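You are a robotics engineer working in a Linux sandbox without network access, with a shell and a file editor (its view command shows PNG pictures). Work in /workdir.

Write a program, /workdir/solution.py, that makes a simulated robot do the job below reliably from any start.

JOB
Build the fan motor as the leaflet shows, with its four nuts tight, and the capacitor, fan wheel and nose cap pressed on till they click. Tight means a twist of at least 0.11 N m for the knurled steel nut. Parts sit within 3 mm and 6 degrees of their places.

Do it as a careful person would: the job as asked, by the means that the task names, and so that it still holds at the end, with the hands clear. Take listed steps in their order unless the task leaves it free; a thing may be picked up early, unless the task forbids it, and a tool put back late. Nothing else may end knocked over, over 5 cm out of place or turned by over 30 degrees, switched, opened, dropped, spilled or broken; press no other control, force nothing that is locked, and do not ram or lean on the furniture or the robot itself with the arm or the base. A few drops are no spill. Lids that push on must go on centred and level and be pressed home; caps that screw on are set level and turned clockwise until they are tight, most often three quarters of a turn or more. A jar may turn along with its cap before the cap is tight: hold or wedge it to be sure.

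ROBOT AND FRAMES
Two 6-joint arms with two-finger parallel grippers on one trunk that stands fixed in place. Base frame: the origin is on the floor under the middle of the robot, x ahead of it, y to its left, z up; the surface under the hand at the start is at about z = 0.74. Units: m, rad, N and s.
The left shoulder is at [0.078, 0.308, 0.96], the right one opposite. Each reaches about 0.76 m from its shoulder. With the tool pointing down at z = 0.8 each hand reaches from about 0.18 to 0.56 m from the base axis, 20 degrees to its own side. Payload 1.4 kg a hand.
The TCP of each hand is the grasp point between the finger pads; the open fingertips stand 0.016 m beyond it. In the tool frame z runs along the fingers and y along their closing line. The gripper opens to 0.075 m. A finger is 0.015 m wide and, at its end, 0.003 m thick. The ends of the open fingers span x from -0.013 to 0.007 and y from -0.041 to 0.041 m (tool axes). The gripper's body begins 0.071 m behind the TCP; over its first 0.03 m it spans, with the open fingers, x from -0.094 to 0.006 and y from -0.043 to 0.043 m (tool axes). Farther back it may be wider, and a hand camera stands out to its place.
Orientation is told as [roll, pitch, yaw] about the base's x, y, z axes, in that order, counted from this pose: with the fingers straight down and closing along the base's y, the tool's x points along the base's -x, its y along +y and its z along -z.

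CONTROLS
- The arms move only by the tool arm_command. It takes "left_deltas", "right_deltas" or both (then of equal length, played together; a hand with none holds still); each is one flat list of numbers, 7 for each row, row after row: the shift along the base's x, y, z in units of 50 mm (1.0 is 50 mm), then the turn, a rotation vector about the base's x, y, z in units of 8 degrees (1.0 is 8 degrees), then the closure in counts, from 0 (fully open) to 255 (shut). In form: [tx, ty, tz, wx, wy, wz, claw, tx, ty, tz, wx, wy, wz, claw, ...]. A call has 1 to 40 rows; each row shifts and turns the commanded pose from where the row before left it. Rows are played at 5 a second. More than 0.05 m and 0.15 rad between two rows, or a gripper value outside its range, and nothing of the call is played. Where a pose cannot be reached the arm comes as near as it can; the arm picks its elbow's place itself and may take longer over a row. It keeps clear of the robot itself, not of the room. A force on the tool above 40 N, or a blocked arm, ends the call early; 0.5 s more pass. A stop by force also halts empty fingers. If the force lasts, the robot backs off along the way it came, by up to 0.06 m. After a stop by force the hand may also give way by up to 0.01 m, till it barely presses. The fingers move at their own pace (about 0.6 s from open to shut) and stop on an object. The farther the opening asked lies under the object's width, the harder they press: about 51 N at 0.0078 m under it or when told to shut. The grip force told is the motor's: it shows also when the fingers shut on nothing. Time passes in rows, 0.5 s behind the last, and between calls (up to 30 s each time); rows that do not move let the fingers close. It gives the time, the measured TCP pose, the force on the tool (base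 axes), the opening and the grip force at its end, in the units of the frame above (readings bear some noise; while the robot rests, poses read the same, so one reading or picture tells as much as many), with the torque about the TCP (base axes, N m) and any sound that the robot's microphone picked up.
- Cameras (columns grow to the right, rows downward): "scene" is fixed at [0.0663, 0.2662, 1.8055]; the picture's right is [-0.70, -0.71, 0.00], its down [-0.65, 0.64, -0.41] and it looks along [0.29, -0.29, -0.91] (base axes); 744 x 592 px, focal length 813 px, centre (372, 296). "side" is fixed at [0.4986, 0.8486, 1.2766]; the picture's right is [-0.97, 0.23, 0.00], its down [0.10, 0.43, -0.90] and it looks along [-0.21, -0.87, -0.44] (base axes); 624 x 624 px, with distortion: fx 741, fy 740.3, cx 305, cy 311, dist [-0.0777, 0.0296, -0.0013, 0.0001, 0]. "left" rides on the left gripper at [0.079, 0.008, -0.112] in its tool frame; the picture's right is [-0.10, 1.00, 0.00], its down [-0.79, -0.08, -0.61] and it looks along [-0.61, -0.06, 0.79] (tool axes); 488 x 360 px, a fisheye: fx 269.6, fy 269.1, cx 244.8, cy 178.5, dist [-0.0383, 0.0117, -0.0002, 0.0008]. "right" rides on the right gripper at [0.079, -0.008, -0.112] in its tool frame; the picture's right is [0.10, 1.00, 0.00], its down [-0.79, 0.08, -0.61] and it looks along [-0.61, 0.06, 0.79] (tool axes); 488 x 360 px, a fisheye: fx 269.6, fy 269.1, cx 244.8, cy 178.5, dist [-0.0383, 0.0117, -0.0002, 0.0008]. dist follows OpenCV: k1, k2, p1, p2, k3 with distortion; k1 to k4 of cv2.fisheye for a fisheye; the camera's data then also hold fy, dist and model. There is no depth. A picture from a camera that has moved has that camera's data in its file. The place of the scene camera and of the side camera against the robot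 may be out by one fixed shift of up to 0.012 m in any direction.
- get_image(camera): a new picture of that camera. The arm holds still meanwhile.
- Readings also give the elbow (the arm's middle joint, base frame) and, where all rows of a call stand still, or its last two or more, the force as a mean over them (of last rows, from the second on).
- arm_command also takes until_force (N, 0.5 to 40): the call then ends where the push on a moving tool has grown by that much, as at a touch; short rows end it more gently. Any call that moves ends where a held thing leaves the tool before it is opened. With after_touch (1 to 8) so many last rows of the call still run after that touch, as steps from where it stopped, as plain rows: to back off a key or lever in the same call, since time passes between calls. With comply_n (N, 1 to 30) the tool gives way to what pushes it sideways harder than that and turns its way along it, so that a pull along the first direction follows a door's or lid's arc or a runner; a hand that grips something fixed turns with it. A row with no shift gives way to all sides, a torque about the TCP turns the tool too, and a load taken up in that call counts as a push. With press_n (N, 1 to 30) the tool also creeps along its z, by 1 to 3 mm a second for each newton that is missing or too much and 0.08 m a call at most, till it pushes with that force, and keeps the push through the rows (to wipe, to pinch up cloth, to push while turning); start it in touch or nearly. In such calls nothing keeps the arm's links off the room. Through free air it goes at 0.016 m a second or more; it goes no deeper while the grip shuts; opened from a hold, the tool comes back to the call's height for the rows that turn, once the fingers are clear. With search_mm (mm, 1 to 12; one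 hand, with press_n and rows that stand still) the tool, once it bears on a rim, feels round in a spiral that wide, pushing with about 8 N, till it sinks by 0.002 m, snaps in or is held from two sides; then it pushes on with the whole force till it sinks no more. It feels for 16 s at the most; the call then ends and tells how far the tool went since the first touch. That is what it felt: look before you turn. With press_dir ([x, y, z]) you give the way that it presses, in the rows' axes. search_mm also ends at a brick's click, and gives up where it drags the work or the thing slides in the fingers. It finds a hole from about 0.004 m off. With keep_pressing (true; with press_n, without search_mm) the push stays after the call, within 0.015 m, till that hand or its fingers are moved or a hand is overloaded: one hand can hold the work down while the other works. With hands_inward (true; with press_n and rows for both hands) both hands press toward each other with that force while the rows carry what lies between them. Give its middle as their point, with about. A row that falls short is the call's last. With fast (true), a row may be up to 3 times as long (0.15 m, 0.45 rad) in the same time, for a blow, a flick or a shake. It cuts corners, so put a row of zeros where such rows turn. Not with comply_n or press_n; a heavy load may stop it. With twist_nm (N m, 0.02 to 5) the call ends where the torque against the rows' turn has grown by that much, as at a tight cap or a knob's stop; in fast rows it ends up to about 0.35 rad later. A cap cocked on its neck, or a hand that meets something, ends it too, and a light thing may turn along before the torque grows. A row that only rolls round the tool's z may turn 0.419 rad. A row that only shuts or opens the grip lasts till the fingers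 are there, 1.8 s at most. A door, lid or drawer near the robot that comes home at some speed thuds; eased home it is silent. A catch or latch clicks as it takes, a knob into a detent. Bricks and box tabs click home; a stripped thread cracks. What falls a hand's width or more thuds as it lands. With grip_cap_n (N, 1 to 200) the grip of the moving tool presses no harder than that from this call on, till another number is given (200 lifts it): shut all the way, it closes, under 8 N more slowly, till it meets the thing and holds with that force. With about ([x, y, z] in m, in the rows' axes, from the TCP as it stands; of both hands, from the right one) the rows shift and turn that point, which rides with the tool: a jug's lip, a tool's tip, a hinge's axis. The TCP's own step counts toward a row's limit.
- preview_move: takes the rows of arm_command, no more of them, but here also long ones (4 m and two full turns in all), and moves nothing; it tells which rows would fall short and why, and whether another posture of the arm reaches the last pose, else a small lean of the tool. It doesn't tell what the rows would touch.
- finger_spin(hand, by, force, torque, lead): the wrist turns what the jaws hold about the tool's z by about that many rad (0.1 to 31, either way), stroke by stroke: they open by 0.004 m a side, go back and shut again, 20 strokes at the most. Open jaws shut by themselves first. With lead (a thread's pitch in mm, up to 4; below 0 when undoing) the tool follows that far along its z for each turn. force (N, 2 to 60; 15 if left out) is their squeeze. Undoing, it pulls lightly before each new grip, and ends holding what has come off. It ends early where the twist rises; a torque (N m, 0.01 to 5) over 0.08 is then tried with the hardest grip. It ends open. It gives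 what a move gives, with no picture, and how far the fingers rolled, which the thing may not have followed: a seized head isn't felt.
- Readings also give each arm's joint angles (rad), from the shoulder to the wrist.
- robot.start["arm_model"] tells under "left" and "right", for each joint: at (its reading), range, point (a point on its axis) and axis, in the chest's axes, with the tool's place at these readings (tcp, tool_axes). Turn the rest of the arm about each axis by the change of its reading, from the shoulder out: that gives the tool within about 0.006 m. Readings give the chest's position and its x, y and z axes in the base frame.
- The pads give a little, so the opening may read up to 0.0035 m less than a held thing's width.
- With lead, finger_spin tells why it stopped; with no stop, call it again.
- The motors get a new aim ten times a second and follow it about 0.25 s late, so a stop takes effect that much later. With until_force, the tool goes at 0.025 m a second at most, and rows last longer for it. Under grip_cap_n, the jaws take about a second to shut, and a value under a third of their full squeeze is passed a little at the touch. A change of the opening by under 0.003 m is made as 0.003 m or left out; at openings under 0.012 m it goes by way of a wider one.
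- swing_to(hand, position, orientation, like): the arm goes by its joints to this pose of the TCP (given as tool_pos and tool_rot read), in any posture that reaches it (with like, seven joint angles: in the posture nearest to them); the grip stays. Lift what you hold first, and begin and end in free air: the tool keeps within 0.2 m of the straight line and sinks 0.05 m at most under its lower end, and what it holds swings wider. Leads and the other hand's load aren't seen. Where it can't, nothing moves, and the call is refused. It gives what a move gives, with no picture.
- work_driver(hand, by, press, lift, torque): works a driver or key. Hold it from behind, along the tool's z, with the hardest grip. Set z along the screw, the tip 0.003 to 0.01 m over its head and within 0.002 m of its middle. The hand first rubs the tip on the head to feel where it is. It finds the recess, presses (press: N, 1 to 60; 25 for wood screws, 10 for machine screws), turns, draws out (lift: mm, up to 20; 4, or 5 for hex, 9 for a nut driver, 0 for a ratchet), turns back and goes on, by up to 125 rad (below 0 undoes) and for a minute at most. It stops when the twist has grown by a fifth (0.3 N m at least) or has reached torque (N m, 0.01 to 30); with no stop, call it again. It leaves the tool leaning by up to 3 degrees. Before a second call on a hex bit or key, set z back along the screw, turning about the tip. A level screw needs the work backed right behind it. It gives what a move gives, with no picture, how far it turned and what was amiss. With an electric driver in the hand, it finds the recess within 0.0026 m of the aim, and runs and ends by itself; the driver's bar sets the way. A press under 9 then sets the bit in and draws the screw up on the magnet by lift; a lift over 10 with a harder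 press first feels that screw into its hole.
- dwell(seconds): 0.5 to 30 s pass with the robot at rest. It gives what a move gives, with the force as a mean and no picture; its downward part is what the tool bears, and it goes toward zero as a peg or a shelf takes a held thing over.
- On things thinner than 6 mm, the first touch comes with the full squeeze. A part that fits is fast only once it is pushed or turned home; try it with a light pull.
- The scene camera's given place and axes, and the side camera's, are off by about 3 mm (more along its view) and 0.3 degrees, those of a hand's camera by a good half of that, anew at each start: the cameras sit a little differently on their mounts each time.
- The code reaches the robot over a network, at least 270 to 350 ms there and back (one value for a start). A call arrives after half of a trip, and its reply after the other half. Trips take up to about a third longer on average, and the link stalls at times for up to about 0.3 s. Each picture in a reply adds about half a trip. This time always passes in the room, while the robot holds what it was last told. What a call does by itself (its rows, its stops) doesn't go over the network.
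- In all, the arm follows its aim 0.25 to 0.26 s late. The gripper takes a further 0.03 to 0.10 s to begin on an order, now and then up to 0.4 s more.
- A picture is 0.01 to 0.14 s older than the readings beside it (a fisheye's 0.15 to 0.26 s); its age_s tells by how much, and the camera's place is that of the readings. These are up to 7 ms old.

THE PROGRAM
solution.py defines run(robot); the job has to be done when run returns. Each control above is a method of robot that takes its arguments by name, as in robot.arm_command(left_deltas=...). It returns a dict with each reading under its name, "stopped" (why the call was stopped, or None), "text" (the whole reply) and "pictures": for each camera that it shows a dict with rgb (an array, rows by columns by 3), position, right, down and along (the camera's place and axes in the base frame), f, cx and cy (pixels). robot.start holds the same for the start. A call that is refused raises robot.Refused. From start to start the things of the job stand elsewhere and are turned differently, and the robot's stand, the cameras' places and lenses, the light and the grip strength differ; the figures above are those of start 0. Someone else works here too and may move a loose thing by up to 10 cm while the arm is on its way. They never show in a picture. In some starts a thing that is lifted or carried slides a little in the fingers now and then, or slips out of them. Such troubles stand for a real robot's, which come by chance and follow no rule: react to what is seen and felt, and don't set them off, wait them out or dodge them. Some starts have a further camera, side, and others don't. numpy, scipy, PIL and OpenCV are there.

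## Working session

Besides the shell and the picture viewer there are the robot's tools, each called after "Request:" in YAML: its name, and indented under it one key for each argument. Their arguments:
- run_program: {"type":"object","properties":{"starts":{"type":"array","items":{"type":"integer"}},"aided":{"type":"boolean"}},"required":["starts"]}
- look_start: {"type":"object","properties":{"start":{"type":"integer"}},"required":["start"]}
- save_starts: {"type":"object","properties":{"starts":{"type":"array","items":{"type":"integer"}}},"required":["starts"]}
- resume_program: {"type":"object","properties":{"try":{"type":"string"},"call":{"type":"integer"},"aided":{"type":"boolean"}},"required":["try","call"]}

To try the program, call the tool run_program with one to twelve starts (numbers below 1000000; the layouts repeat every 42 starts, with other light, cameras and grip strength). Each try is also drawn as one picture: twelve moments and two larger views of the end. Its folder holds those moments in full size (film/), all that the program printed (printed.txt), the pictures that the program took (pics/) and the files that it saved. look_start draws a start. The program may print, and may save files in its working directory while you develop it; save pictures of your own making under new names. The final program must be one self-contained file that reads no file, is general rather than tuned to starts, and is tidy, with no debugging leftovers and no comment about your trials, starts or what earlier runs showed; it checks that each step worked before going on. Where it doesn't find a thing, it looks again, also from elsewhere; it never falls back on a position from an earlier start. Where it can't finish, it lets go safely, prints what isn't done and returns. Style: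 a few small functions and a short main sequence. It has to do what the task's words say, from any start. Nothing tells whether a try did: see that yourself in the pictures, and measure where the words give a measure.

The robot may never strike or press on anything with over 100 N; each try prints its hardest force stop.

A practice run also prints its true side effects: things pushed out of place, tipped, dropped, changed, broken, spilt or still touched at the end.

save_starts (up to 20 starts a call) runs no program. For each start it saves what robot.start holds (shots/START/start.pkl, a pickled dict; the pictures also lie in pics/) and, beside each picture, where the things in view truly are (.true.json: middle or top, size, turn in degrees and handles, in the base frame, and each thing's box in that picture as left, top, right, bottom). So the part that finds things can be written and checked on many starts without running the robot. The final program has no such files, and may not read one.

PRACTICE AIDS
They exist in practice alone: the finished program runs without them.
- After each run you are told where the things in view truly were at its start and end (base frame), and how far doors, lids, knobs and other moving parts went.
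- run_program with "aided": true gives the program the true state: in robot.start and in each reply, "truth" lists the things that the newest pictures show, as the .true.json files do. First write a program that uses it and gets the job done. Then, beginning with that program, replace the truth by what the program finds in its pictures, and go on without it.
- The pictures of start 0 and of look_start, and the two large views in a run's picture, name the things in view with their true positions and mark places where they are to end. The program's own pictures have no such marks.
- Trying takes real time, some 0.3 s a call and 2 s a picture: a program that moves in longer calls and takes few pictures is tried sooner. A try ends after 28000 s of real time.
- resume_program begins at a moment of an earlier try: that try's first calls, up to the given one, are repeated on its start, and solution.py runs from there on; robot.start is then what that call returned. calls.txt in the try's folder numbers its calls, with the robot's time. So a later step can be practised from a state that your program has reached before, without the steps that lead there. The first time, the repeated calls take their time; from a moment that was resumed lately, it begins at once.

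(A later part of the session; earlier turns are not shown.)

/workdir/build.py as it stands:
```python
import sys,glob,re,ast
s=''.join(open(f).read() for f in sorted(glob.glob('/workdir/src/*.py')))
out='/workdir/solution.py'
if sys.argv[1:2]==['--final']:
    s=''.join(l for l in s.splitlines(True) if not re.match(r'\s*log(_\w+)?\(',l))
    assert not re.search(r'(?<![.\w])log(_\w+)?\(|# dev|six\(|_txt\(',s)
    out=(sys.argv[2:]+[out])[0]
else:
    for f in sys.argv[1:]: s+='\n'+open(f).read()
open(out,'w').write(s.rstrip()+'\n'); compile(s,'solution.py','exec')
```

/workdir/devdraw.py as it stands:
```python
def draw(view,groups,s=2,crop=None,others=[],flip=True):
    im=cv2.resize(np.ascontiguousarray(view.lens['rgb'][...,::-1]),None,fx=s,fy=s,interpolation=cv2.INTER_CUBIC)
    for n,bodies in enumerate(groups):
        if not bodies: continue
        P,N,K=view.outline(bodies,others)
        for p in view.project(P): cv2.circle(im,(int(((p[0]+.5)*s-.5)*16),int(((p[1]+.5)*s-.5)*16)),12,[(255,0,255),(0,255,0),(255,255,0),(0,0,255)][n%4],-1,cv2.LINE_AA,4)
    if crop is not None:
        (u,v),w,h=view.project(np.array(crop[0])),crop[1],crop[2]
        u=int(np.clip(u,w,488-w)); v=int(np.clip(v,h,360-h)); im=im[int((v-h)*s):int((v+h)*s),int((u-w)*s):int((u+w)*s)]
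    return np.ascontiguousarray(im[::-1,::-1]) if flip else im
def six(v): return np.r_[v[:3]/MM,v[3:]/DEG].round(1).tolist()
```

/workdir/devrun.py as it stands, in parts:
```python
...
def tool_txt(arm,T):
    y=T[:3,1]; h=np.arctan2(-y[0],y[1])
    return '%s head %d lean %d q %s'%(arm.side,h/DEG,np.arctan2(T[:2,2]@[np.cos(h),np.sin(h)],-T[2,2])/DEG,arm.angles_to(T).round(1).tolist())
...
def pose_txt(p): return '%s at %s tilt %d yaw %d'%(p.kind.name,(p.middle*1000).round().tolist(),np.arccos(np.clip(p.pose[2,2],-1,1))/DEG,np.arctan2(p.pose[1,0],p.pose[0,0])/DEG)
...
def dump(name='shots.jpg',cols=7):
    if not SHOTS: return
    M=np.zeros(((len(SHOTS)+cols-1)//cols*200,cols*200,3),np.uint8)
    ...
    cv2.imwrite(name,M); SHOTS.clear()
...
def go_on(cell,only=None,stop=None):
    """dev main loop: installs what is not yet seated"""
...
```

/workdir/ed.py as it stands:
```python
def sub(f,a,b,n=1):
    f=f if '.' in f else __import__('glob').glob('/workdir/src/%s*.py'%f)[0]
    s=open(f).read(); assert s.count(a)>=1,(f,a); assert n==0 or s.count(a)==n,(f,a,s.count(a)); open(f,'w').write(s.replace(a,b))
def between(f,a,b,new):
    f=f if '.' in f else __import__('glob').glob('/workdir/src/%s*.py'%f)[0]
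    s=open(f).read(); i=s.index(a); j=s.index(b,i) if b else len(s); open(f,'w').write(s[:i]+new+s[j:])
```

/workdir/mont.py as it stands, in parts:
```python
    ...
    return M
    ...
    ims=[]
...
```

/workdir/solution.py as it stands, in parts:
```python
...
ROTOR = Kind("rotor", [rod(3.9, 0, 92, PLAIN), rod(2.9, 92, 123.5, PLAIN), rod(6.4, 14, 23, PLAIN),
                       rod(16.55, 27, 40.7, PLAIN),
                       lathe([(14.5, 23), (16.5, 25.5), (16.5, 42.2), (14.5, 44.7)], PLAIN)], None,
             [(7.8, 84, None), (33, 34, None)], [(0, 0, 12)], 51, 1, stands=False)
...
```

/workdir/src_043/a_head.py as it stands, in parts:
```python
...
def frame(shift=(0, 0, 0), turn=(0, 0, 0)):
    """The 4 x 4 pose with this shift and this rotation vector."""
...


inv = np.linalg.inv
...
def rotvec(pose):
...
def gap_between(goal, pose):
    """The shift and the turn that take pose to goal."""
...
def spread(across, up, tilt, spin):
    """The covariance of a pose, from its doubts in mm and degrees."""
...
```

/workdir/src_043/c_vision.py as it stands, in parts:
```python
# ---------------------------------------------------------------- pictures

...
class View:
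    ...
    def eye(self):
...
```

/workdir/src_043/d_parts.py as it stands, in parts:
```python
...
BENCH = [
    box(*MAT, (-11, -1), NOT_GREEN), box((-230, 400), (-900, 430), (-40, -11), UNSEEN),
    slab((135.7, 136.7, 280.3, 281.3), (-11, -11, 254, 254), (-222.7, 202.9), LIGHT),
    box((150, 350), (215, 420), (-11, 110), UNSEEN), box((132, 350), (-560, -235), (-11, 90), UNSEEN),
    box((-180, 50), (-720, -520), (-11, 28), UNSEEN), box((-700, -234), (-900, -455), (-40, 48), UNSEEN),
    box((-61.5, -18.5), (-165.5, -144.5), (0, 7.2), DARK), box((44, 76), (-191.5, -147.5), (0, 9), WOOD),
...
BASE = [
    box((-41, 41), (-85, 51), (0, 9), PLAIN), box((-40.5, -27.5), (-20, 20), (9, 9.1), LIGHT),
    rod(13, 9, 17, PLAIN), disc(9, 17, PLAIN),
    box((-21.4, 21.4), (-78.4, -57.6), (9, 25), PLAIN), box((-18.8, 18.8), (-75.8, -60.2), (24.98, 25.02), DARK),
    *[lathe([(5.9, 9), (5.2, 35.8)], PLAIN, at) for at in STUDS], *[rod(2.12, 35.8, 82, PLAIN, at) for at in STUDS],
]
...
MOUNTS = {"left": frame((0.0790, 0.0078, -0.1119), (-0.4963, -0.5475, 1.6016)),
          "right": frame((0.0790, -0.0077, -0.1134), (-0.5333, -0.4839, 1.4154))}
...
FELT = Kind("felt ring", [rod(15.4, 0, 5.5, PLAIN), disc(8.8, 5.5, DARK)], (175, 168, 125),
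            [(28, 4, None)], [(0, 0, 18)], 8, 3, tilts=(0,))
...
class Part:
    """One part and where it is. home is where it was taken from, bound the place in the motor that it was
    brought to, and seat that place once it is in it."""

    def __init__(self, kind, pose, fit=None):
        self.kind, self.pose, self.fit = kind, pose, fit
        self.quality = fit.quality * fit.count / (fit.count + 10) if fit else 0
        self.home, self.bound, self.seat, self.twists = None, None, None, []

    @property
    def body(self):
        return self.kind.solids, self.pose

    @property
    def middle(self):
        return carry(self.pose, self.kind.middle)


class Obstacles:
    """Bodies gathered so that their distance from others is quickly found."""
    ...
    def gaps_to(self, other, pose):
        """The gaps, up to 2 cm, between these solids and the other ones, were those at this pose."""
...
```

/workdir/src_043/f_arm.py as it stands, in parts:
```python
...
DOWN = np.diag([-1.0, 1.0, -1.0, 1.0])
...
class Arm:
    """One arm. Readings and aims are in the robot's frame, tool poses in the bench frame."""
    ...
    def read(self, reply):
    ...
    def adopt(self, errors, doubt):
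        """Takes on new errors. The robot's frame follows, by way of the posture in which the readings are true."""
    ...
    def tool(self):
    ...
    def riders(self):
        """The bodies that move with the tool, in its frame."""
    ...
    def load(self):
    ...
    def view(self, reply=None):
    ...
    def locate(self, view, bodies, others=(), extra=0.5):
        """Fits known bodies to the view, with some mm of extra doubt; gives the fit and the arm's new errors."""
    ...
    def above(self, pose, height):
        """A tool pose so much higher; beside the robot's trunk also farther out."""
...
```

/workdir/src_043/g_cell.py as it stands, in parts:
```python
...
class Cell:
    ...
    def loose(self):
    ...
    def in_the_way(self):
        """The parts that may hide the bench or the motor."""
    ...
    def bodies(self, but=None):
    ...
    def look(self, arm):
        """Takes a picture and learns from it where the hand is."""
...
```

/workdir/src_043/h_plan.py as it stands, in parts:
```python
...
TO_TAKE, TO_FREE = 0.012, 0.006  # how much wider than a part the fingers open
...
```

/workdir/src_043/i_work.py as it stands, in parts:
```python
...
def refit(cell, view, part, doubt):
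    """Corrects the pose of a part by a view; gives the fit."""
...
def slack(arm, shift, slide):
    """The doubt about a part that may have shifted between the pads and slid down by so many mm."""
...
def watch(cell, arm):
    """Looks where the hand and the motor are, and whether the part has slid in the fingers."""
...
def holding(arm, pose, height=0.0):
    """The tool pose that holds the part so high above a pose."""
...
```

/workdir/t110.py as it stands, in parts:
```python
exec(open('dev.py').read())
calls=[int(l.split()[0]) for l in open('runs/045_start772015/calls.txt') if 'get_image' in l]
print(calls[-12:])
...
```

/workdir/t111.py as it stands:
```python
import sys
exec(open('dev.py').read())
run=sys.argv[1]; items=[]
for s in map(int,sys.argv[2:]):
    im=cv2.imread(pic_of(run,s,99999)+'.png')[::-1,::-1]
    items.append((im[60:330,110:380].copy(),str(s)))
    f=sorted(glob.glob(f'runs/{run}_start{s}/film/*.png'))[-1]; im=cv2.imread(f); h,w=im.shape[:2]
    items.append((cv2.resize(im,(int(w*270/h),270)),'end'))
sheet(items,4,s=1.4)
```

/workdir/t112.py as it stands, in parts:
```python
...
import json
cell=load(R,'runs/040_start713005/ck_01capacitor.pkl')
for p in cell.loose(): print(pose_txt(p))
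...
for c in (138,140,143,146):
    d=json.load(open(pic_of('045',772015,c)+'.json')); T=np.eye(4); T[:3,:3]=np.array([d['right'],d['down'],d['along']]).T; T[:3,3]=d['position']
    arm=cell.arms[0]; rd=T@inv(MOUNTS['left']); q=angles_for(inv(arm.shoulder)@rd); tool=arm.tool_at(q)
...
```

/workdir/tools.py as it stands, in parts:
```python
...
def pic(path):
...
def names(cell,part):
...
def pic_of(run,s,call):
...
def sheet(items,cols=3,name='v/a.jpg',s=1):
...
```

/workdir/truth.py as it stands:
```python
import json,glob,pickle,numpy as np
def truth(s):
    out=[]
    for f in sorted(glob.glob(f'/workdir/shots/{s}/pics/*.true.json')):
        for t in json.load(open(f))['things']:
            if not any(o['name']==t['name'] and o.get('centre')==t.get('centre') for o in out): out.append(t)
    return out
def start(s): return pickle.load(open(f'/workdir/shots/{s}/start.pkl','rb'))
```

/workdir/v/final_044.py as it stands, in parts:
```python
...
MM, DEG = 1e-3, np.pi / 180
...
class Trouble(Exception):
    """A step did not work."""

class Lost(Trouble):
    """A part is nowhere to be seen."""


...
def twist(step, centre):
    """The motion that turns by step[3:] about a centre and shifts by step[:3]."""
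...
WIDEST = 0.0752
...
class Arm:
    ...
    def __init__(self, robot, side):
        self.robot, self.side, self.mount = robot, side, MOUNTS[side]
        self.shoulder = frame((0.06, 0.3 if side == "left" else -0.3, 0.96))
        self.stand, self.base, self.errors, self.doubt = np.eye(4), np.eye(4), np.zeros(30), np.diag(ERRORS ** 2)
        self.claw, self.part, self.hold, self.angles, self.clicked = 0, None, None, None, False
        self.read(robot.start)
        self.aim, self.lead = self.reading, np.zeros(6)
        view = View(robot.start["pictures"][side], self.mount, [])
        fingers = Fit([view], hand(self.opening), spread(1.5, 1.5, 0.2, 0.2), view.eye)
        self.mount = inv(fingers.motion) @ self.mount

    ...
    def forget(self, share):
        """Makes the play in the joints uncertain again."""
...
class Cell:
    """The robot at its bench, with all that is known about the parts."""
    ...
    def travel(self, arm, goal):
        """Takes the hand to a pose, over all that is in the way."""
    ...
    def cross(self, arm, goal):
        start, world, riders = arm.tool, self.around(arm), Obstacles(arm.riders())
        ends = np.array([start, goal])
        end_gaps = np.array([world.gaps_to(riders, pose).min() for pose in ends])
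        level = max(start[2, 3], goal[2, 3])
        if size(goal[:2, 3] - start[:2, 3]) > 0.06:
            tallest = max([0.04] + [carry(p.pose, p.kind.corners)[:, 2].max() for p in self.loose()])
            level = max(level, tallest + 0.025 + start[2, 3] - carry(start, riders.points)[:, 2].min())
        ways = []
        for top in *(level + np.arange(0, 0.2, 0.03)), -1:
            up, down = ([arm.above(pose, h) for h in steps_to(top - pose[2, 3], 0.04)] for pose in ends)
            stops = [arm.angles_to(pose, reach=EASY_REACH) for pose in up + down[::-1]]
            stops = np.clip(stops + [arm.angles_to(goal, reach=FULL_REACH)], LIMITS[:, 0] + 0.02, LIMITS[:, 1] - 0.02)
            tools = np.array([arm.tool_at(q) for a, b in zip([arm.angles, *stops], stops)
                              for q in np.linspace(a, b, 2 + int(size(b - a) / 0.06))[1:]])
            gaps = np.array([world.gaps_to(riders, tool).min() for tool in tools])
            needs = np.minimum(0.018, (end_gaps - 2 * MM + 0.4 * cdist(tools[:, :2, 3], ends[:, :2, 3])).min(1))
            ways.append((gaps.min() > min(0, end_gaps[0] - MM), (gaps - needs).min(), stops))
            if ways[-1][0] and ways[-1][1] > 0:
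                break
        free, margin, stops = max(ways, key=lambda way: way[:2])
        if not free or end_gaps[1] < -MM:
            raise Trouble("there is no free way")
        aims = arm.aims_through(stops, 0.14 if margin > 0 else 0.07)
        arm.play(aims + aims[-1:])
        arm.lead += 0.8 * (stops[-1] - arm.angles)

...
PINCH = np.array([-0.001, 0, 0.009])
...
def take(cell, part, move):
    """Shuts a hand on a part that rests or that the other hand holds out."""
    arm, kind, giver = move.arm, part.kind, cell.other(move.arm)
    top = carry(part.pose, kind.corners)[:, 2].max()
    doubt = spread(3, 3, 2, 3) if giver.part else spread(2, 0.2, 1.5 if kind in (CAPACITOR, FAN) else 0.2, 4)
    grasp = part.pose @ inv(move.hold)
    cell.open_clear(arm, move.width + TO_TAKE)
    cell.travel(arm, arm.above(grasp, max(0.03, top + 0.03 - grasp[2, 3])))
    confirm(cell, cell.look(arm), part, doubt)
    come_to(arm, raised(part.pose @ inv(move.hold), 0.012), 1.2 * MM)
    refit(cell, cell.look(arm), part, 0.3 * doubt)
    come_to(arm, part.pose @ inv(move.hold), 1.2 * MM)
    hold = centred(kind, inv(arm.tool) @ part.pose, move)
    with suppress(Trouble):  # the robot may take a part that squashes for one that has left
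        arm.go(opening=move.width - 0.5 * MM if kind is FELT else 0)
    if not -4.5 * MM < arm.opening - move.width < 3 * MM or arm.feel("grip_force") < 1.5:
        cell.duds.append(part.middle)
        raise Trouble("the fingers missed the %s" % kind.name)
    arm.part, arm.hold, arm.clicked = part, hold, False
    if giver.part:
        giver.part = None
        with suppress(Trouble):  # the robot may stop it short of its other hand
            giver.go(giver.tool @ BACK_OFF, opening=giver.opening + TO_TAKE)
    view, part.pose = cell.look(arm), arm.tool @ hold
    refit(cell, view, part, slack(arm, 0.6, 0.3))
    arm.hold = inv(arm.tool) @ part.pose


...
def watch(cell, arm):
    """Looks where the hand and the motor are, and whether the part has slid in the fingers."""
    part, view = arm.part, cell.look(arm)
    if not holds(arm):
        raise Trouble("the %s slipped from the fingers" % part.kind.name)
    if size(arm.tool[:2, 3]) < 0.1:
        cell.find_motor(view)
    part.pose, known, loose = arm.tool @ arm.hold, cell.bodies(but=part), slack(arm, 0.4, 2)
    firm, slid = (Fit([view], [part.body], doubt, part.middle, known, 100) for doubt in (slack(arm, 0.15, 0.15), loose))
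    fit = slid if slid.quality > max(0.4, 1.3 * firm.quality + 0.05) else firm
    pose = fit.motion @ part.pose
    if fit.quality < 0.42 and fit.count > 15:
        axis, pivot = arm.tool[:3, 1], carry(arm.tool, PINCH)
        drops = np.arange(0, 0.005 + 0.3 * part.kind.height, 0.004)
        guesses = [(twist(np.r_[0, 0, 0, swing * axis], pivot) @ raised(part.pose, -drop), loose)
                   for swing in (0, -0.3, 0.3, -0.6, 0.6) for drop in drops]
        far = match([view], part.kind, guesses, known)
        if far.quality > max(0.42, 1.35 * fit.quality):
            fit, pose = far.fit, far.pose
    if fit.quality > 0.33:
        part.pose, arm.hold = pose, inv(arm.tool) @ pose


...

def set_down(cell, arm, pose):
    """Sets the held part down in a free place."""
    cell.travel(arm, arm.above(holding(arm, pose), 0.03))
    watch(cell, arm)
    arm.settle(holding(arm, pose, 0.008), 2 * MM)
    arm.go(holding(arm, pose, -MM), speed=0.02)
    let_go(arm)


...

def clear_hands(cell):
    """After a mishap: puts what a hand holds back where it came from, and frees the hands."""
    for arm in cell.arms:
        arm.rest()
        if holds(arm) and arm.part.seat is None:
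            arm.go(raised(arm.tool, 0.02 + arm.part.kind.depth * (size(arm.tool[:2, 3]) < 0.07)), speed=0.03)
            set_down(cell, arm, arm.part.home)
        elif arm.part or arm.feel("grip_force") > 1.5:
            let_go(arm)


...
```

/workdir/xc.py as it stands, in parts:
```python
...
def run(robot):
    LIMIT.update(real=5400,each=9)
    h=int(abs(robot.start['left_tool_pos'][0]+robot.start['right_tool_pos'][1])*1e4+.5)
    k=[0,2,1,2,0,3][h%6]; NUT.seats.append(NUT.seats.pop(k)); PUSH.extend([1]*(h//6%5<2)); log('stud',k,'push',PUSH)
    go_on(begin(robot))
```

```bash
cd /workdir && cat > t113.py <<'E'
exec(open('dev.py').read())
import json
def log(*a): print(*a)
def log_shot(*a): pass
cell=load(R,'runs/040_start713005/ck_01capacitor.pkl'); arm=cell.arms[0]
part=[p for p in cell.loose() if p.kind is FELT][0]
def reply(path,gap):
    d=pic(path); T=np.eye(4); T[:3,:3]=np.array([d['right'],d['down'],d['along']]).T; T[:3,3]=d['position']
    u,_,vt=np.linalg.svd(T[:3,:3]); T[:3,:3]=u@vt
    rd=T@inv(MOUNTS['left'])
    return {'pictures':{'left':d},'left_tool_pos':rd[:3,3],'left_tool_rot':Rotation.from_matrix(rd[:3,:3]@DOWN[:3,:3]).as_euler('xyz'),'left_finger_gap':gap}
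class F:
    Refused=Exception
    def get_image(s,camera): return s.r
f=F(); f.start=reply('runs/045_start772015/pics/000_left',.0752)
new=Arm(f,'left'); new.stand=arm.stand; cell.arms[0]=arm=new
w=FELT.grips[0][0]
def at(c,gap): f.r=reply(pic_of('045',772015,c),gap); arm.read(f.r)
arm.adopt(arm.errors,arm.doubt)
calls=[int(l.split()[0]) for l in open('runs/045_start772015/calls.txt') if 'get_image' in l]
fit,state=arm.locate(arm.view(f.start),cell.bodies(),extra=8); print(fit.quality); arm.adopt(*state)
for c in calls:
    if pic_of('045',772015,c).endswith('left') and c<32:
        at(c,.0752); fit,state=arm.locate(arm.view(),[(BENCH,np.eye(4)),(BASE,np.eye(4))],cell.in_the_way(),4); print(c,'%.2f'%fit.quality)
        if fit.quality>.27: arm.adopt(*state)
for c,d in (138,spread(2,.2,.2,4)),(140,.3*spread(2,.2,.2,4)):
    at(c,w+TO_TAKE); refit(cell,cell.look(arm),part,d)
at(143,w-.0005); view=cell.look(arm); hold=inv(arm.tool)@part.pose; print('hold',(hold[:3,3]*1000).round(1))
hold[1,3]=0; arm.part=part; arm.hold=hold; part.pose=arm.tool@hold; refit(cell,view,part,slack(arm,.6,.3)); arm.hold=h0=inv(arm.tool)@part.pose
home=part.pose; at(146,w-.0005); watch(cell,arm); print('hold change',six(gap_between(arm.hold,h0)),pose_txt(part))
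def gaps(T):
    H=Obstacles(arm.riders()); return tool_txt(arm,T),['%s %.1f'%(n,x*1000) for x,n in sorted((o.gaps_to(H,T).min(),n) for n,o in names(cell,part))[:3]]
print(gaps(arm.above(holding(arm,home),.03))); print(gaps(holding(arm,frame(Z*.075)@frame(turn=rotvec(home)*Z))))
v=cell.look(arm); sheet([(draw(v,[],5,(part.middle,45,45)),'146'),(draw(v,[[part.body]],5,(part.middle,45,45)),'fit'),(draw(v,[[(FELT.solids,arm.tool@h0)]],5,(part.middle,45,45)),'as taken')],3)
E
timeout 120 python3 t113.py
```

```text
0.6741215032369852
5 0.72
7 0.72
9 0.67
11 0.71
  refit felt ring q 0.80 n 89 [0.2, 0.4, 0.0, 0.0, 0.0, 0.2]
  refit felt ring q 0.67 n 90 [0.9, -0.5, 0.0, -0.0, -0.0, -0.3]
hold [ 5.5 -0.6 16. ]
  refit felt ring q 0.45 n 80 [0.3, -0.2, 1.2, -0.6, -1.3, 0.0]
  watch firm 0.36 n 79 [-0.1, -0.3, 0.3, 0.3, 0.3, 0.0] slid 0.42 [-0.1, -0.1, 0.0, 1.5, 2.0, -0.9]
  far 0.50 [-4.1, 2.8, 0.1, 23.0, 33.8, -7.3]
hold change [3.7, 0.3, -3.2, 3.0, 40.7, 7.5] felt ring at [-11.0, 142.0, 45.0] tilt 38 yaw -1
('left head -24 lean 80 q [-0.4, 0.9, 0.7, -1.4, -0.0, -0.1]', ['bench1 -14.4', 'bench0 -4.8', 'bench13 -3.6'])
('left head -24 lean 77 q [-0.7, 0.9, 0.3, -0.9, 0.2, -0.2]', ['rotor -15.3', 'motor -0.3', 'bench0 7.5'])
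```

```bash
cd /workdir && cat > t114.py <<'E'
import glob,re
n=0
for f in sorted(glob.glob('runs/03[3-9]*/log.txt')+glob.glob('runs/04*/log.txt')):
    L=open(f).read().split('\n'); step=''
    for k,l in enumerate(L):
        if l.startswith('====='): step=l[6:]
        if l.startswith('  far '):
            m=re.search(r'firm ([\d.]+).*slid ([\d.]+)',L[k-1]); firm,slid=float(m[1]),float(m[2]); far=float(l.split()[1]); n+=1
            fit=slid if slid>max(.4,1.3*firm+.05) else firm
            old=far>max(.42,1.35*fit); new=far>max(.42,1.35*max(firm,slid))
            if old:
                nxt=[x for x in L[k+1:k+25] if 'watch firm' in x][:1]
                print(f[5:-8],step,firm,slid,l.strip(),'KEPT' if new else 'DROPPED','| next',re.findall(r'firm ([\d.]+)',nxt[0]) if nxt else '')
print(n)
E
python3 t114.py
```

```text
036_start211 11nut 0.37 0.52 far 0.56 [-0.6, -2.0, 2.1, -7.4, 2.1, -0.1] DROPPED | next ['0.70']
036_start242 11nut 0.41 0.58 far 0.58 [-0.6, -2.3, 1.5, -12.0, 3.4, -0.5] DROPPED | next ['0.68']
036_start268 01capacitor 0.21 0.39 far 0.53 [-2.6, -0.2, 1.5, -0.0, 4.1, 0.6] KEPT | next ['0.58']
038_start124 01capacitor 0.35 0.46 far 0.58 [0.1, -2.0, -15.5, -12.7, 49.7, -5.4] DROPPED | next ['0.64']
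038_start124 01capacitor 0.39 0.45 far 0.54 [0.1, 19.4, -6.4, 25.3, 0.4, 0.5] DROPPED | next 
039_start20134 04rotor 0.42 0.42 far 0.57 [1.4, 0.4, -13.1, 1.4, -3.1, -2.5] KEPT | next ['0.58']
039_start8913 04rotor 0.22 0.22 far 0.57 [-0.6, -0.4, -36.5, -0.2, -0.0, -0.7] KEPT | next ['0.58']
039_start8913 16cap 0.38 0.48 far 0.55 [5.3, -2.9, 1.3, -15.5, -27.4, 1.0] DROPPED | next ['0.47']
312
```

```bash
cd /workdir && grep -n "class Lost" -B6 -A4 src/*.py; cat > e_43.py <<'E'
from ed import *
import glob,re
f=[x for x in glob.glob('src/*.py') if 'class Lost' in open(x).read()][0]; t=open(f).read()
t=t.replace('class Lost(','class NoWay(Trouble):\n    """The hand would run into something on its way."""\n\n\nclass Lost(',1); open(f,'w').write(t)
sub('g_cell','raise Trouble("there is no free way")','raise NoWay("there is no free way")')
sub('f_arm','''        self.claw, self.part, self.hold, self.angles, self.clicked = 0, None, None, None, False
''','''        self.claw, self.angles, self.clicked = 0, None, False
        self.part = self.hold = self.first_hold = None
''')
sub('i_work','''    refit(cell, view, part, slack(arm, 0.6, 0.3))
    arm.hold = inv(arm.tool) @ part.pose
''','''    refit(cell, view, part, slack(arm, 0.6, 0.3))
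    arm.hold = arm.first_hold = inv(arm.tool) @ part.pose
''')
sub('i_work','''    if fit.quality < 0.42 and fit.count > 15:
''','''    if fit.quality < 0.42 and fit.count > 15 and part.kind is not FELT:  # its thin rim does not show a swing
''')
sub('i_work','''def set_down(cell, arm, pose):
    """Sets the held part down in a free place."""
    cell.travel(arm, arm.above(holding(arm, pose), 0.03))
    watch(cell, arm)
''','''def set_down(cell, arm, pose, look=watch):
    """Sets the held part down in a free place."""
    cell.travel(arm, arm.above(holding(arm, pose), 0.03))
    look(cell, arm)
''')
sub('i_work','''def clear_hands(cell):''','''def put_back(cell, arm):
    """Sets the held part down where it came from; if need be, with the hand as it was when it took the part."""
    try:
        set_down(cell, arm, arm.part.home)
    except NoWay:
        arm.hold = arm.first_hold
        set_down(cell, arm, arm.part.home, Cell.look)


def clear_hands(cell):''')
sub('i_work','''            set_down(cell, arm, arm.part.home)
        elif''','''            put_back(cell, arm)
        elif''')
E
python3 e_43.py
cat >> t113.py <<'E'
pickle.dump(dict(errors=arm.errors,doubt=arm.doubt,mount=arm.mount,stand=arm.stand,hold=arm.hold,first_hold=h0,home=home),open('v/st772015.pkl','wb'))
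E
python3 t113.py | tail -4
cat > xw.py <<'E'
def run(robot):
    cell=load(robot,'/workdir/runs/040_start713005/ck_01capacitor.pkl'); arm=cell.arms[0]
    st=pickle.load(open('/workdir/v/st772015.pkl','rb'))
    part=[p for p in cell.loose() if p.kind is FELT][0]; part.home=st.pop('home')
    arm.__dict__.update(st); arm.adopt(arm.errors,arm.doubt); arm.part=part
    arm.claw=round(255*(1-(FELT.grips[0][0]-.0005)/WIDEST))
    for a in cell.arms: a.angles=None; a.read(robot.start); a.aim=a.reading; a.lead=np.zeros(6)
    arm.forget(3); cell.look(arm); cell.look(arm)
    arm.hold=twist(np.r_[0,0,0,0,41*DEG,0],PINCH)@arm.first_hold
    log('wrong goal',tool_txt(arm,holding(arm,part.home)))
    clear_hands(cell); log('put back',arm.part,arm.opening)
    r=cell.arms[1]; cell.arms=[arm,r]
    LIMIT.update(real=500,each=3)
    cell.parts=[p for p in cell.parts]
    part.home=None; refit(cell,cell.look(arm),part,spread(2,1,2,4))
    go_on(cell,only=[FELT],stop='02')
E
python3 build.py --final v/final_046.py && diff v/final_044.py v/final_046.py; python3 lint.py v/final_046.py | grep -v "unused local"; awk 'length>120' v/final_046.py; python3 build.py devdraw.py devrun.py xw.py
```

```text
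src/a_head.py-20-
src/a_head.py-21-
src/a_head.py-22-class Trouble(Exception):
src/a_head.py-23-    """A step did not work."""
src/a_head.py-24-
src/a_head.py-25-
src/a_head.py:26:class Lost(Trouble):
src/a_head.py-27-    """A part is nowhere to be seen."""
src/a_head.py-28-
src/a_head.py-29-
src/a_head.py-30-# ---------------------------------------------------------------- poses
  watch firm 0.36 n 79 [-0.1, -0.3, 0.3, 0.3, 0.3, 0.0] slid 0.42 [-0.1, -0.1, 0.0, 1.5, 2.0, -0.9]
hold change [-0.2, -0.3, -0.2, -0.1, 0.4, 0.1] felt ring at [-9.0, 140.0, 46.0] tilt 2 yaw 0
('left head -30 lean 39 q [-0.4, 0.7, 0.1, 0.1, -0.1, 0.1]', ['bearing plate 20.0', 'bench0 20.0', 'bench1 20.0'])
('left head -30 lean 37 q [-0.6, 1.0, -0.5, 0.5, 0.0, -0.1]', ['rotor -6.5', 'motor 13.5', 'bearing plate 20.0'])
25a26,29
> class NoWay(Trouble):
>     """The hand would run into something on its way."""
> 
> 
741c745,746
<         self.claw, self.part, self.hold, self.angles, self.clicked = 0, None, None, None, False
---
>         self.claw, self.angles, self.clicked = 0, None, False
>         self.part = self.hold = self.first_hold = None
1040c1045
<             raise Trouble("there is no free way")
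---
>             raise NoWay("there is no free way")
1407c1412
<     arm.hold = inv(arm.tool) @ part.pose
---
>     arm.hold = arm.first_hold = inv(arm.tool) @ part.pose
1458c1463
<     if fit.quality < 0.42 and fit.count > 15:
---
>     if fit.quality < 0.42 and fit.count > 15 and part.kind is not FELT:  # its thin rim does not show a swing
1489c1494
< def set_down(cell, arm, pose):
---
> def set_down(cell, arm, pose, look=watch):
1492c1497
<     watch(cell, arm)
---
>     look(cell, arm)
1660a1666,1674
> def put_back(cell, arm):
>     """Sets the held part down where it came from; if need be, with the hand as it was when it took the part."""
>     try:
>         set_down(cell, arm, arm.part.home)
>     except NoWay:
>         arm.hold = arm.first_hold
>         set_down(cell, arm, arm.part.home, Cell.look)
> 
> 
1667c1681
<             set_down(cell, arm, arm.part.home)
---
>             put_back(cell, arm)
unused globals ['run']
unused defs ['run']
unused attrs []
```

Request:
resume_program:
  try: "045_start772015"
  call: 146

```text
start 772015: the program ran to its end; ended at 400 s after 40 calls; force stops 0; side effects: none; picture: runs/046_start772015/film.png
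truly, at the start (base frame, m): bronze bush middle [0.633, 0.058, 0.759], turned -146.0 degrees; oil felt ring middle [0.529, 0.08, 0.762], turned -90.0 degrees; wound motor core middle [0.585, 0.181, 0.769], turned 56.0 degrees; motor rotor middle [0.416, 0.011, 0.813], turned -114.0 degrees; red shaft collar middle [0.441, -0.05, 0.757], turned -60.0 degrees; black stud sleeve middle [0.407, 0.312, 0.76], turned -141.0 degrees; black stud sleeve middle [0.373, 0.063, 0.76], turned 30.0 degrees; black stud sleeve middle [0.58, 0.112, 0.76], turned -14.0 degrees; black stud sleeve middle [0.436, 0.159, 0.76], turned 1.0 degrees; bearing plate middle [0.599, -0.23, 0.769], turned -90.0 degrees; knurled steel nut middle [0.336, -0.093, 0.747], turned 96.0 degrees; knurled steel nut middle [0.422, -0.278, 0.758], turned 104.0 degrees; knurled steel nut middle [0.486, -0.487, 0.747], turned 138.0 degrees; knurled steel nut middle [0.378, -0.485, 0.747], turned -147.0 degrees; black run capacitor middle [0.459, -0.219, 0.758], turned 9.0 degrees; teal fan wheel middle [0.549, -0.378, 0.77], turned -90.0 degrees
truly, at the end (base frame, m): bronze bush middle [0.539, -0.06, 0.769], turned -175.0 degrees; oil felt ring middle [0.539, -0.06, 0.772], turned -89.0 degrees; wound motor core middle [0.585, 0.181, 0.769], turned 56.0 degrees; motor rotor middle [0.416, 0.011, 0.813], turned -114.0 degrees; red shaft collar middle [0.441, -0.05, 0.757], turned -60.0 degrees; black stud sleeve middle [0.407, 0.312, 0.76], turned -141.0 degrees; black stud sleeve middle [0.373, 0.063, 0.76], turned 30.0 degrees; black stud sleeve middle [0.58, 0.112, 0.76], turned -14.0 degrees; black stud sleeve middle [0.436, 0.159, 0.76], turned 1.0 degrees; bearing plate middle [0.599, -0.23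, 0.769], turned -90.0 degrees; knurled steel nut middle [0.336, -0.093, 0.747], turned 96.0 degrees; knurled steel nut middle [0.422, -0.278, 0.758], turned 104.0 degrees; knurled steel nut middle [0.486, -0.487, 0.747], turned 138.0 degrees; knurled steel nut middle [0.378, -0.485, 0.747], turned -147.0 degrees; black run capacitor middle [0.539, -0.128, 0.78], turned 90.0 degrees; teal fan wheel middle [0.549, -0.378, 0.77], turned -90.0 degrees
done
```

```bash
cd /workdir && grep -v "cross ends\|look q\|motor q" runs/046_start772015/log.txt | cut -c1-170 | head -30; python3 t111.py 045 406509 659649 845582; cp -r src src_046; cp v/final_046.py solution.py; cat >> solution.py <<'E'


_install = install
def install(cell, kind, seat):
    if kind is ROTOR:
        raise Trouble("test ends here")
    _install(cell, kind, seat)
E
```

```text
wrong goal left head -30 lean 80 q [-0.4, 1.0, 0.6, -1.5, -0.2, 0.0]
   settle [0.6, 1.3, -0.2] lead [ 0.  -0.   0.2 -0.4 -0.   0.1]
put back None 0.0352
  refit felt ring q 0.79 n 92 [-2.4, 1.0, -0.9, 0.4, 1.8, -0.5]
===== 02ring
MOVE seat 13.6 felt ring at [-11.0, 141.0, 11.0] tilt 0 yaw 0 left head -45 lean 40 q [-0.4, 0.8, 0.1, 0.0, -0.3, 0.3] -> left head -44 lean 39 q [-0.6, 1.0, -0.4, 0.3, -
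   open_clear 0.0
  refit felt ring q 0.79 n 90 [0.1, 0.3, -0.0, 0.0, 0.0, -0.1]
  other   own 0.71
   settle [0.7, 0.7, 0.8] lead [ 0.   0.   0.   0.1 -0.1  0.4]
  refit felt ring q 0.74 n 91 [0.3, -0.1, 0.0, 0.0, -0.0, -0.3]
   settle [0.9, -0.5, -1.4] lead [ 0.1  0.2 -0.  -0.1 -0.2  0.3]
  gap 28.1 force 5.0
  refit felt ring q 0.69 n 74 [0.3, -0.4, 1.7, -0.1, -0.1, 0.0]
  hold off plan [-1.4, -0.0, 0.8, -0.1, -0.5, -0.0]
  watch firm 0.68 n 74 [0.0, 0.0, 0.0, 0.0, 0.0, 0.0] slid 0.69 [0.0, -0.0, 0.1, -0.0, -0.0, 0.6]
  watch firm 0.54 n 74 [0.0, 0.0, -0.0, 0.2, 0.3, -0.0] slid 0.55 [0.1, 0.0, -0.1, 0.5, 0.5, -0.1]
  watch firm 0.59 n 58 [-0.0, -0.0, 0.1, -0.1, -0.0, 0.0] slid 0.59 [-0.0, -0.0, 0.1, -0.1, -0.1, 0.2]
   settle [0.3, -0.5, 0.7] lead [-0.1  0.3 -0.1 -0.2  0.4 -0.4]
  watch firm 0.54 n 58 [-0.0, -0.0, 0.0, 0.1, 0.1, -0.0] slid 0.58 [-0.1, -0.0, 0.1, 0.2, 0.2, 0.3]
   settle [-0.1, -0.1, 0.1] lead [-0.1  0.2 -0.  -0.3  0.5 -0.4]
  hover [0. 0.] [0.1, 0.1, 10.9, 0.0, 0.0, -0.2]
  sink to 3.0 [1.6, -0.6, 5.8, -0.3, -0.3, -0.0] [-3.   1.7  3.8]
  sink to 3.0 [1.4, -1.6, 5.5, -0.4, -0.3, 0.2] [ 1.3 -1.4  4. ]
  watch firm 0.51 n 54 [-0.1, -0.1, 0.0, -0.4, -0.5, -0.0] slid 0.61 [0.0, -0.0, 0.1, -1.7, -1.6, -0.6]
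  seated q 0.78 n 58 lift 0.0 [0.1, 0.1, 0.0, -0.5, 0.0, -0.0]
CHECKPOINT 02ring call 195 t 389.8 real 296 cpu 15
```

Request:
resume_program:
  try: "045_start772015"
  call: 0

```text
refused: call: 1 to 175 in that try
```

```bash
cd /workdir && cp v/final_046.py solution.py && tail -18 solution.py
```

```text
    raise Trouble("the %s could not be put in" % kind.name)


def run(robot):
    cell, mishaps = Cell(robot), (Trouble, robot.Refused)
    steps = [(kind, seat) for kind in STEPS for seat in kind.seats]
    try:
        cell.find_bench()
        while steps:
            install(cell, *steps[0])
            steps.pop(0)
    except mishaps as trouble:
        print("stopped:", trouble, "- not done:", ", ".join(kind.name for kind, _ in steps))
        with suppress(*mishaps):
            clear_hands(cell)
    for arm in cell.arms:
        with suppress(*mishaps):
            cell.park(arm)
```

```bash
cd /workdir && cp v/final_046.py solution.py; cat >> solution.py <<'E'


_install, _run = install, run
def install(cell, kind, seat):
    if kind is ROTOR:
        raise Trouble("test ends here")
    _install(cell, kind, seat)
class Fresh:
    def __init__(self, robot):
        self._robot = robot
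        left, right = robot.get_image(camera="left"), robot.get_image(camera="right")
        self.start = dict(right, pictures={**left["pictures"], **right["pictures"]})
    def __getattr__(self, name):
        return getattr(self._robot, name)
def run(robot):
    _run(Fresh(robot))
E
```

```text
(no output)
```

Request:
resume_program:
  try: "045_start772015"
  call: 1

```text
start 772015: the program crashed; ended at 5 s after 2 calls; force stops 0; side effects: none; picture: runs/047_start772015/film.png
truly, at the start (base frame, m): bronze bush middle [0.633, 0.058, 0.759], turned -146.0 degrees; oil felt ring middle [0.529, 0.08, 0.762], turned -90.0 degrees; wound motor core middle [0.585, 0.181, 0.769], turned 56.0 degrees; motor rotor middle [0.416, 0.011, 0.813], turned -114.0 degrees; red shaft collar middle [0.441, -0.05, 0.757], turned -60.0 degrees; black stud sleeve middle [0.407, 0.312, 0.76], turned -141.0 degrees; black stud sleeve middle [0.373, 0.063, 0.76], turned 30.0 degrees; black stud sleeve middle [0.58, 0.112, 0.76], turned -14.0 degrees; black stud sleeve middle [0.436, 0.159, 0.76], turned 1.0 degrees; bearing plate middle [0.599, -0.23, 0.769], turned -90.0 degrees; knurled steel nut middle [0.336, -0.093, 0.747], turned 96.0 degrees; knurled steel nut middle [0.422, -0.278, 0.758], turned 104.0 degrees; knurled steel nut middle [0.486, -0.487, 0.747], turned 138.0 degrees; knurled steel nut middle [0.378, -0.485, 0.747], turned -147.0 degrees; black run capacitor middle [0.459, -0.219, 0.758], turned 9.0 degrees; teal fan wheel middle [0.549, -0.378, 0.77], turned -90.0 degrees
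truly, at the end (base frame, m): bronze bush middle [0.633, 0.058, 0.759], turned -146.0 degrees; oil felt ring middle [0.529, 0.08, 0.762], turned -90.0 degrees; wound motor core middle [0.585, 0.181, 0.769], turned 56.0 degrees; motor rotor middle [0.416, 0.011, 0.813], turned -114.0 degrees; red shaft collar middle [0.441, -0.05, 0.757], turned -60.0 degrees; black stud sleeve middle [0.407, 0.312, 0.76], turned -141.0 degrees; black stud sleeve middle [0.373, 0.063, 0.76], turned 30.0 degrees; black stud sleeve middle [0.58, 0.112, 0.76], turned -14.0 degrees; black stud sleeve middle [0.436, 0.159, 0.76], turned 1.0 degrees; bearing plate middle [0.599, -0.23, 0.769], turned -90.0 degrees; knurled steel nut middle [0.336, -0.093, 0.747], turned 96.0 degrees; knurled steel nut middle [0.422, -0.278, 0.758], turned 104.0 degrees; knurled steel nut middle [0.486, -0.487, 0.747], turned 138.0 degrees; knurled steel nut middle [0.378, -0.485, 0.747], turned -147.0 degrees; black run capacitor middle [0.459, -0.219, 0.758], turned 9.0 degrees; teal fan wheel middle [0.549, -0.378, 0.77], turned -90.0 degrees
Traceback (most recent call last):
  File "solution.py", line 1756, in run
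    _run(Fresh(robot))
    ~~~~^^^^^^^^^^^^^^
  File "solution.py", line 1727, in run
    cell, mishaps = Cell(robot), (Trouble, robot.Refused)
                    ~~~~^^^^^^^
  File "solution.py", line 931, in __init__
    self.robot, self.arms = robot, [Arm(robot, side) for side in MOUNTS]
                                    ~~~^^^^^^^^^^^^^
  File "solution.py", line 747, in __init__
    self.read(robot.start)
    ~~~~~~~~~^^^^^^^^^^^^^
  File "solution.py", line 754, in read
    self.reading = frame(reply[self.side + "_tool_pos"])
                         ~~~~~^^^^^^^^^^^^^^^^^^^^^^^^^
KeyError: 'left_tool_pos'
```

```bash
cd /workdir && cp v/final_046.py solution.py && tail -4 solution.py
```

```text
            clear_hands(cell)
    for arm in cell.arms:
        with suppress(*mishaps):
            cell.park(arm)
```

View /workdir/v/a.jpg

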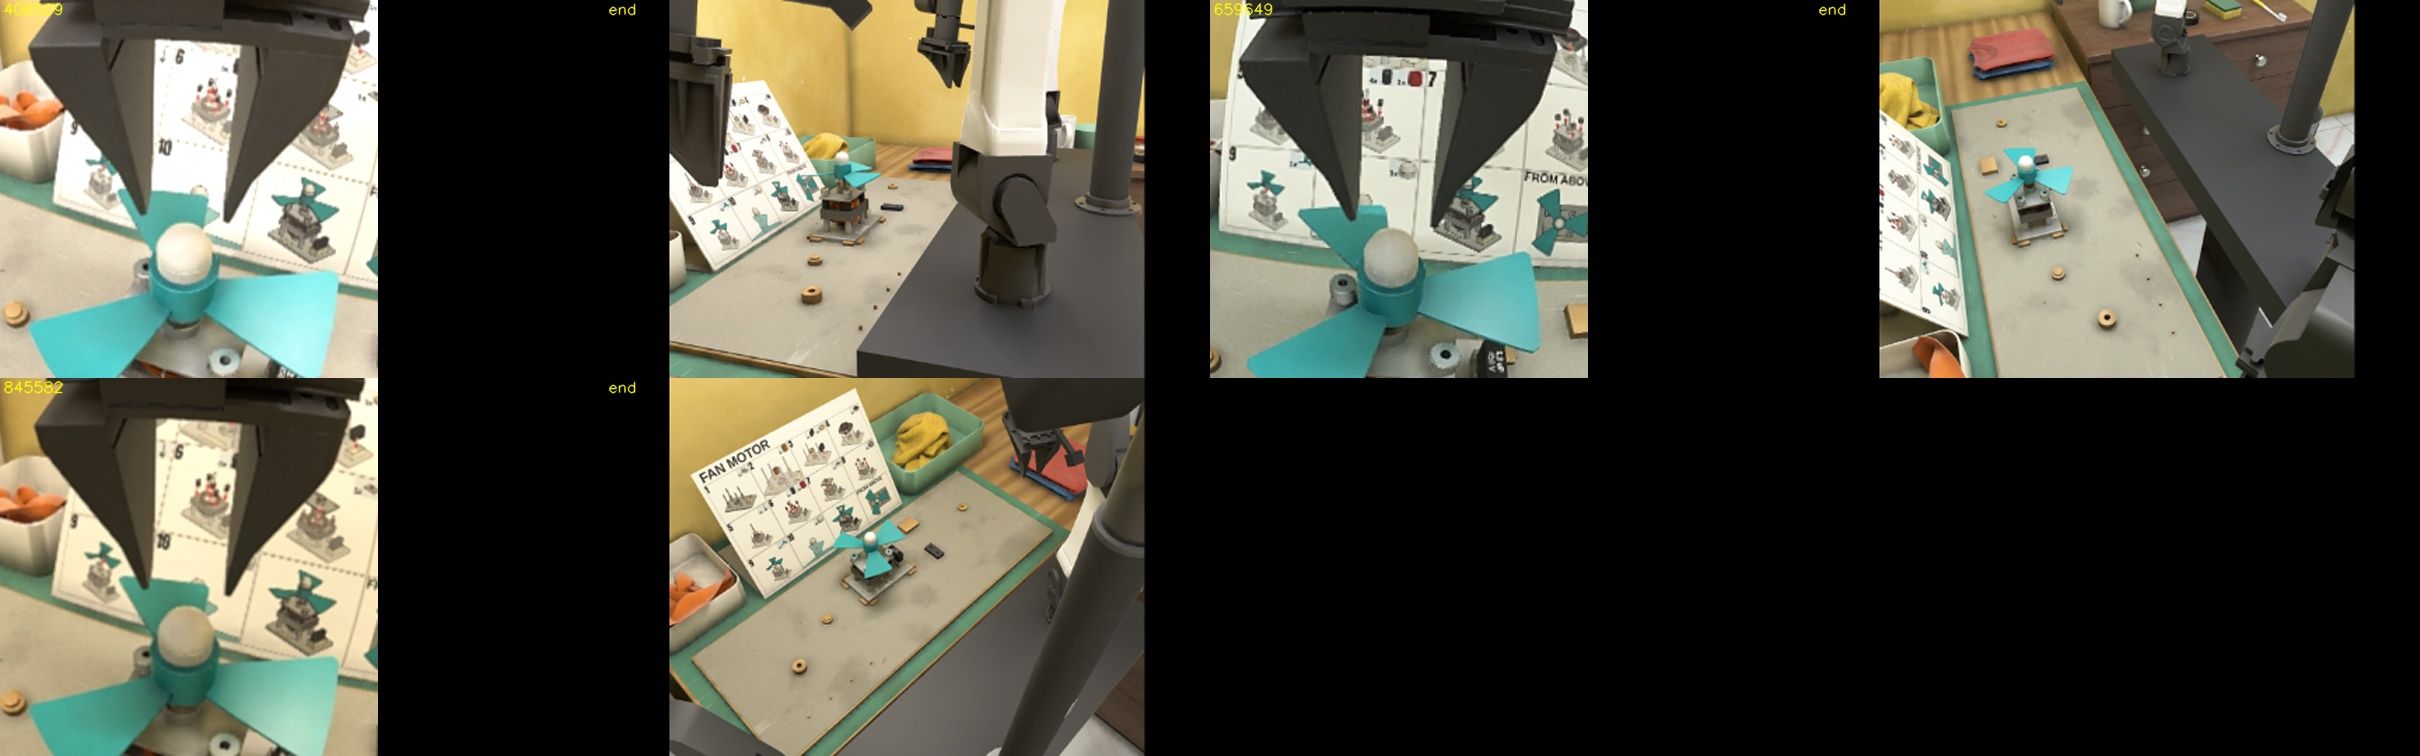

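```bash
cd /workdir && cp v/final_046.py solution.py; cat >> solution.py <<'E'


_install, _run = install, run
def install(cell, kind, seat):
    if kind is ROTOR:
        raise Trouble("test ends here")
    _install(cell, kind, seat)
class Fresh:
    def __init__(self, robot):
        self._robot = robot
        left, right = robot.get_image(camera="left"), robot.get_image(camera="right")
        self.start = dict(robot.start, pictures={**left["pictures"], **right["pictures"]})
    def __getattr__(self, name):
        return getattr(self._robot, name)
def run(robot):
    _run(Fresh(robot))
E
```

```text
(no output)
```

Request:
resume_program:
  try: "045_start772015"
  call: 1

```text
start 772015: the program ran to its end; ended at 515 s after 227 calls; force stops 0; side effects: none; picture: runs/048_start772015/film.png
truly, at the start (base frame, m): bronze bush middle [0.633, 0.058, 0.759], turned -146.0 degrees; oil felt ring middle [0.529, 0.08, 0.762], turned -90.0 degrees; wound motor core middle [0.585, 0.181, 0.769], turned 56.0 degrees; motor rotor middle [0.416, 0.011, 0.813], turned -114.0 degrees; red shaft collar middle [0.441, -0.05, 0.757], turned -60.0 degrees; black stud sleeve middle [0.407, 0.312, 0.76], turned -141.0 degrees; black stud sleeve middle [0.373, 0.063, 0.76], turned 30.0 degrees; black stud sleeve middle [0.58, 0.112, 0.76], turned -14.0 degrees; black stud sleeve middle [0.436, 0.159, 0.76], turned 1.0 degrees; bearing plate middle [0.599, -0.23, 0.769], turned -90.0 degrees; knurled steel nut middle [0.336, -0.093, 0.747], turned 96.0 degrees; knurled steel nut middle [0.422, -0.278, 0.758], turned 104.0 degrees; knurled steel nut middle [0.486, -0.487, 0.747], turned 138.0 degrees; knurled steel nut middle [0.378, -0.485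, 0.747], turned -147.0 degrees; black run capacitor middle [0.459, -0.219, 0.758], turned 9.0 degrees; teal fan wheel middle [0.549, -0.378, 0.77], turned -90.0 degrees
truly, at the end (base frame, m): bronze bush middle [0.539, -0.06, 0.769], turned -176.0 degrees; oil felt ring middle [0.538, -0.06, 0.772], turned -104.0 degrees; wound motor core middle [0.538, -0.06, 0.796], turned -90.0 degrees; motor rotor middle [0.416, 0.011, 0.813], turned -114.0 degrees; red shaft collar middle [0.441, -0.05, 0.757], turned -60.0 degrees; black stud sleeve middle [0.407, 0.312, 0.76], turned -141.0 degrees; black stud sleeve middle [0.373, 0.063, 0.76], turned 30.0 degrees; black stud sleeve middle [0.58, 0.112, 0.76], turned -13.0 degrees; black stud sleeve middle [0.436, 0.159, 0.76], turned 1.0 degrees; bearing plate middle [0.599, -0.23, 0.769], turned -90.0 degrees; knurled steel nut middle [0.336, -0.093, 0.747], turned 96.0 degrees; knurled steel nut middle [0.422, -0.278, 0.758], turned 104.0 degrees; knurled steel nut middle [0.486, -0.487, 0.747], turned 138.0 degrees; knurled steel nut middle [0.378, -0.485, 0.747], turned -147.0 degrees; black run capacitor middle [0.538, -0.128, 0.78], turned 90.0 degrees; teal fan wheel middle [0.549, -0.377, 0.77], turned -90.0 degrees
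stopped: test ends here - not done: rotor, red collar, sleeve, sleeve, sleeve, sleeve, bearing plate, nut, nut, nut, nut, fan wheel, nose cap
```

```bash
cd /workdir && cp v/final_046.py solution.py && tail -4 solution.py
```

```text
            clear_hands(cell)
    for arm in cell.arms:
        with suppress(*mishaps):
            cell.park(arm)
```

```bash
cd /workdir && cmp solution.py v/final_046.py && python3 -c "
import runpy; print(callable(runpy.run_path('solution.py')['run']))"; grep -n -i "test\|truth\|pickle\|open(\|debug\|Fresh\|layout\|trial\|/workdir" solution.py | head; grep -n "^import\|^from" solution.py; wc -l solution.py
```

```text
True
6:import functools
7:import itertools
8:from collections import namedtuple
9:from contextlib import suppress
11:import cv2
12:import numpy as np
13:from scipy.spatial import ConvexHull
14:from scipy.spatial.distance import cdist
15:from scipy.spatial.transform import Rotation
1740 solution.py
```

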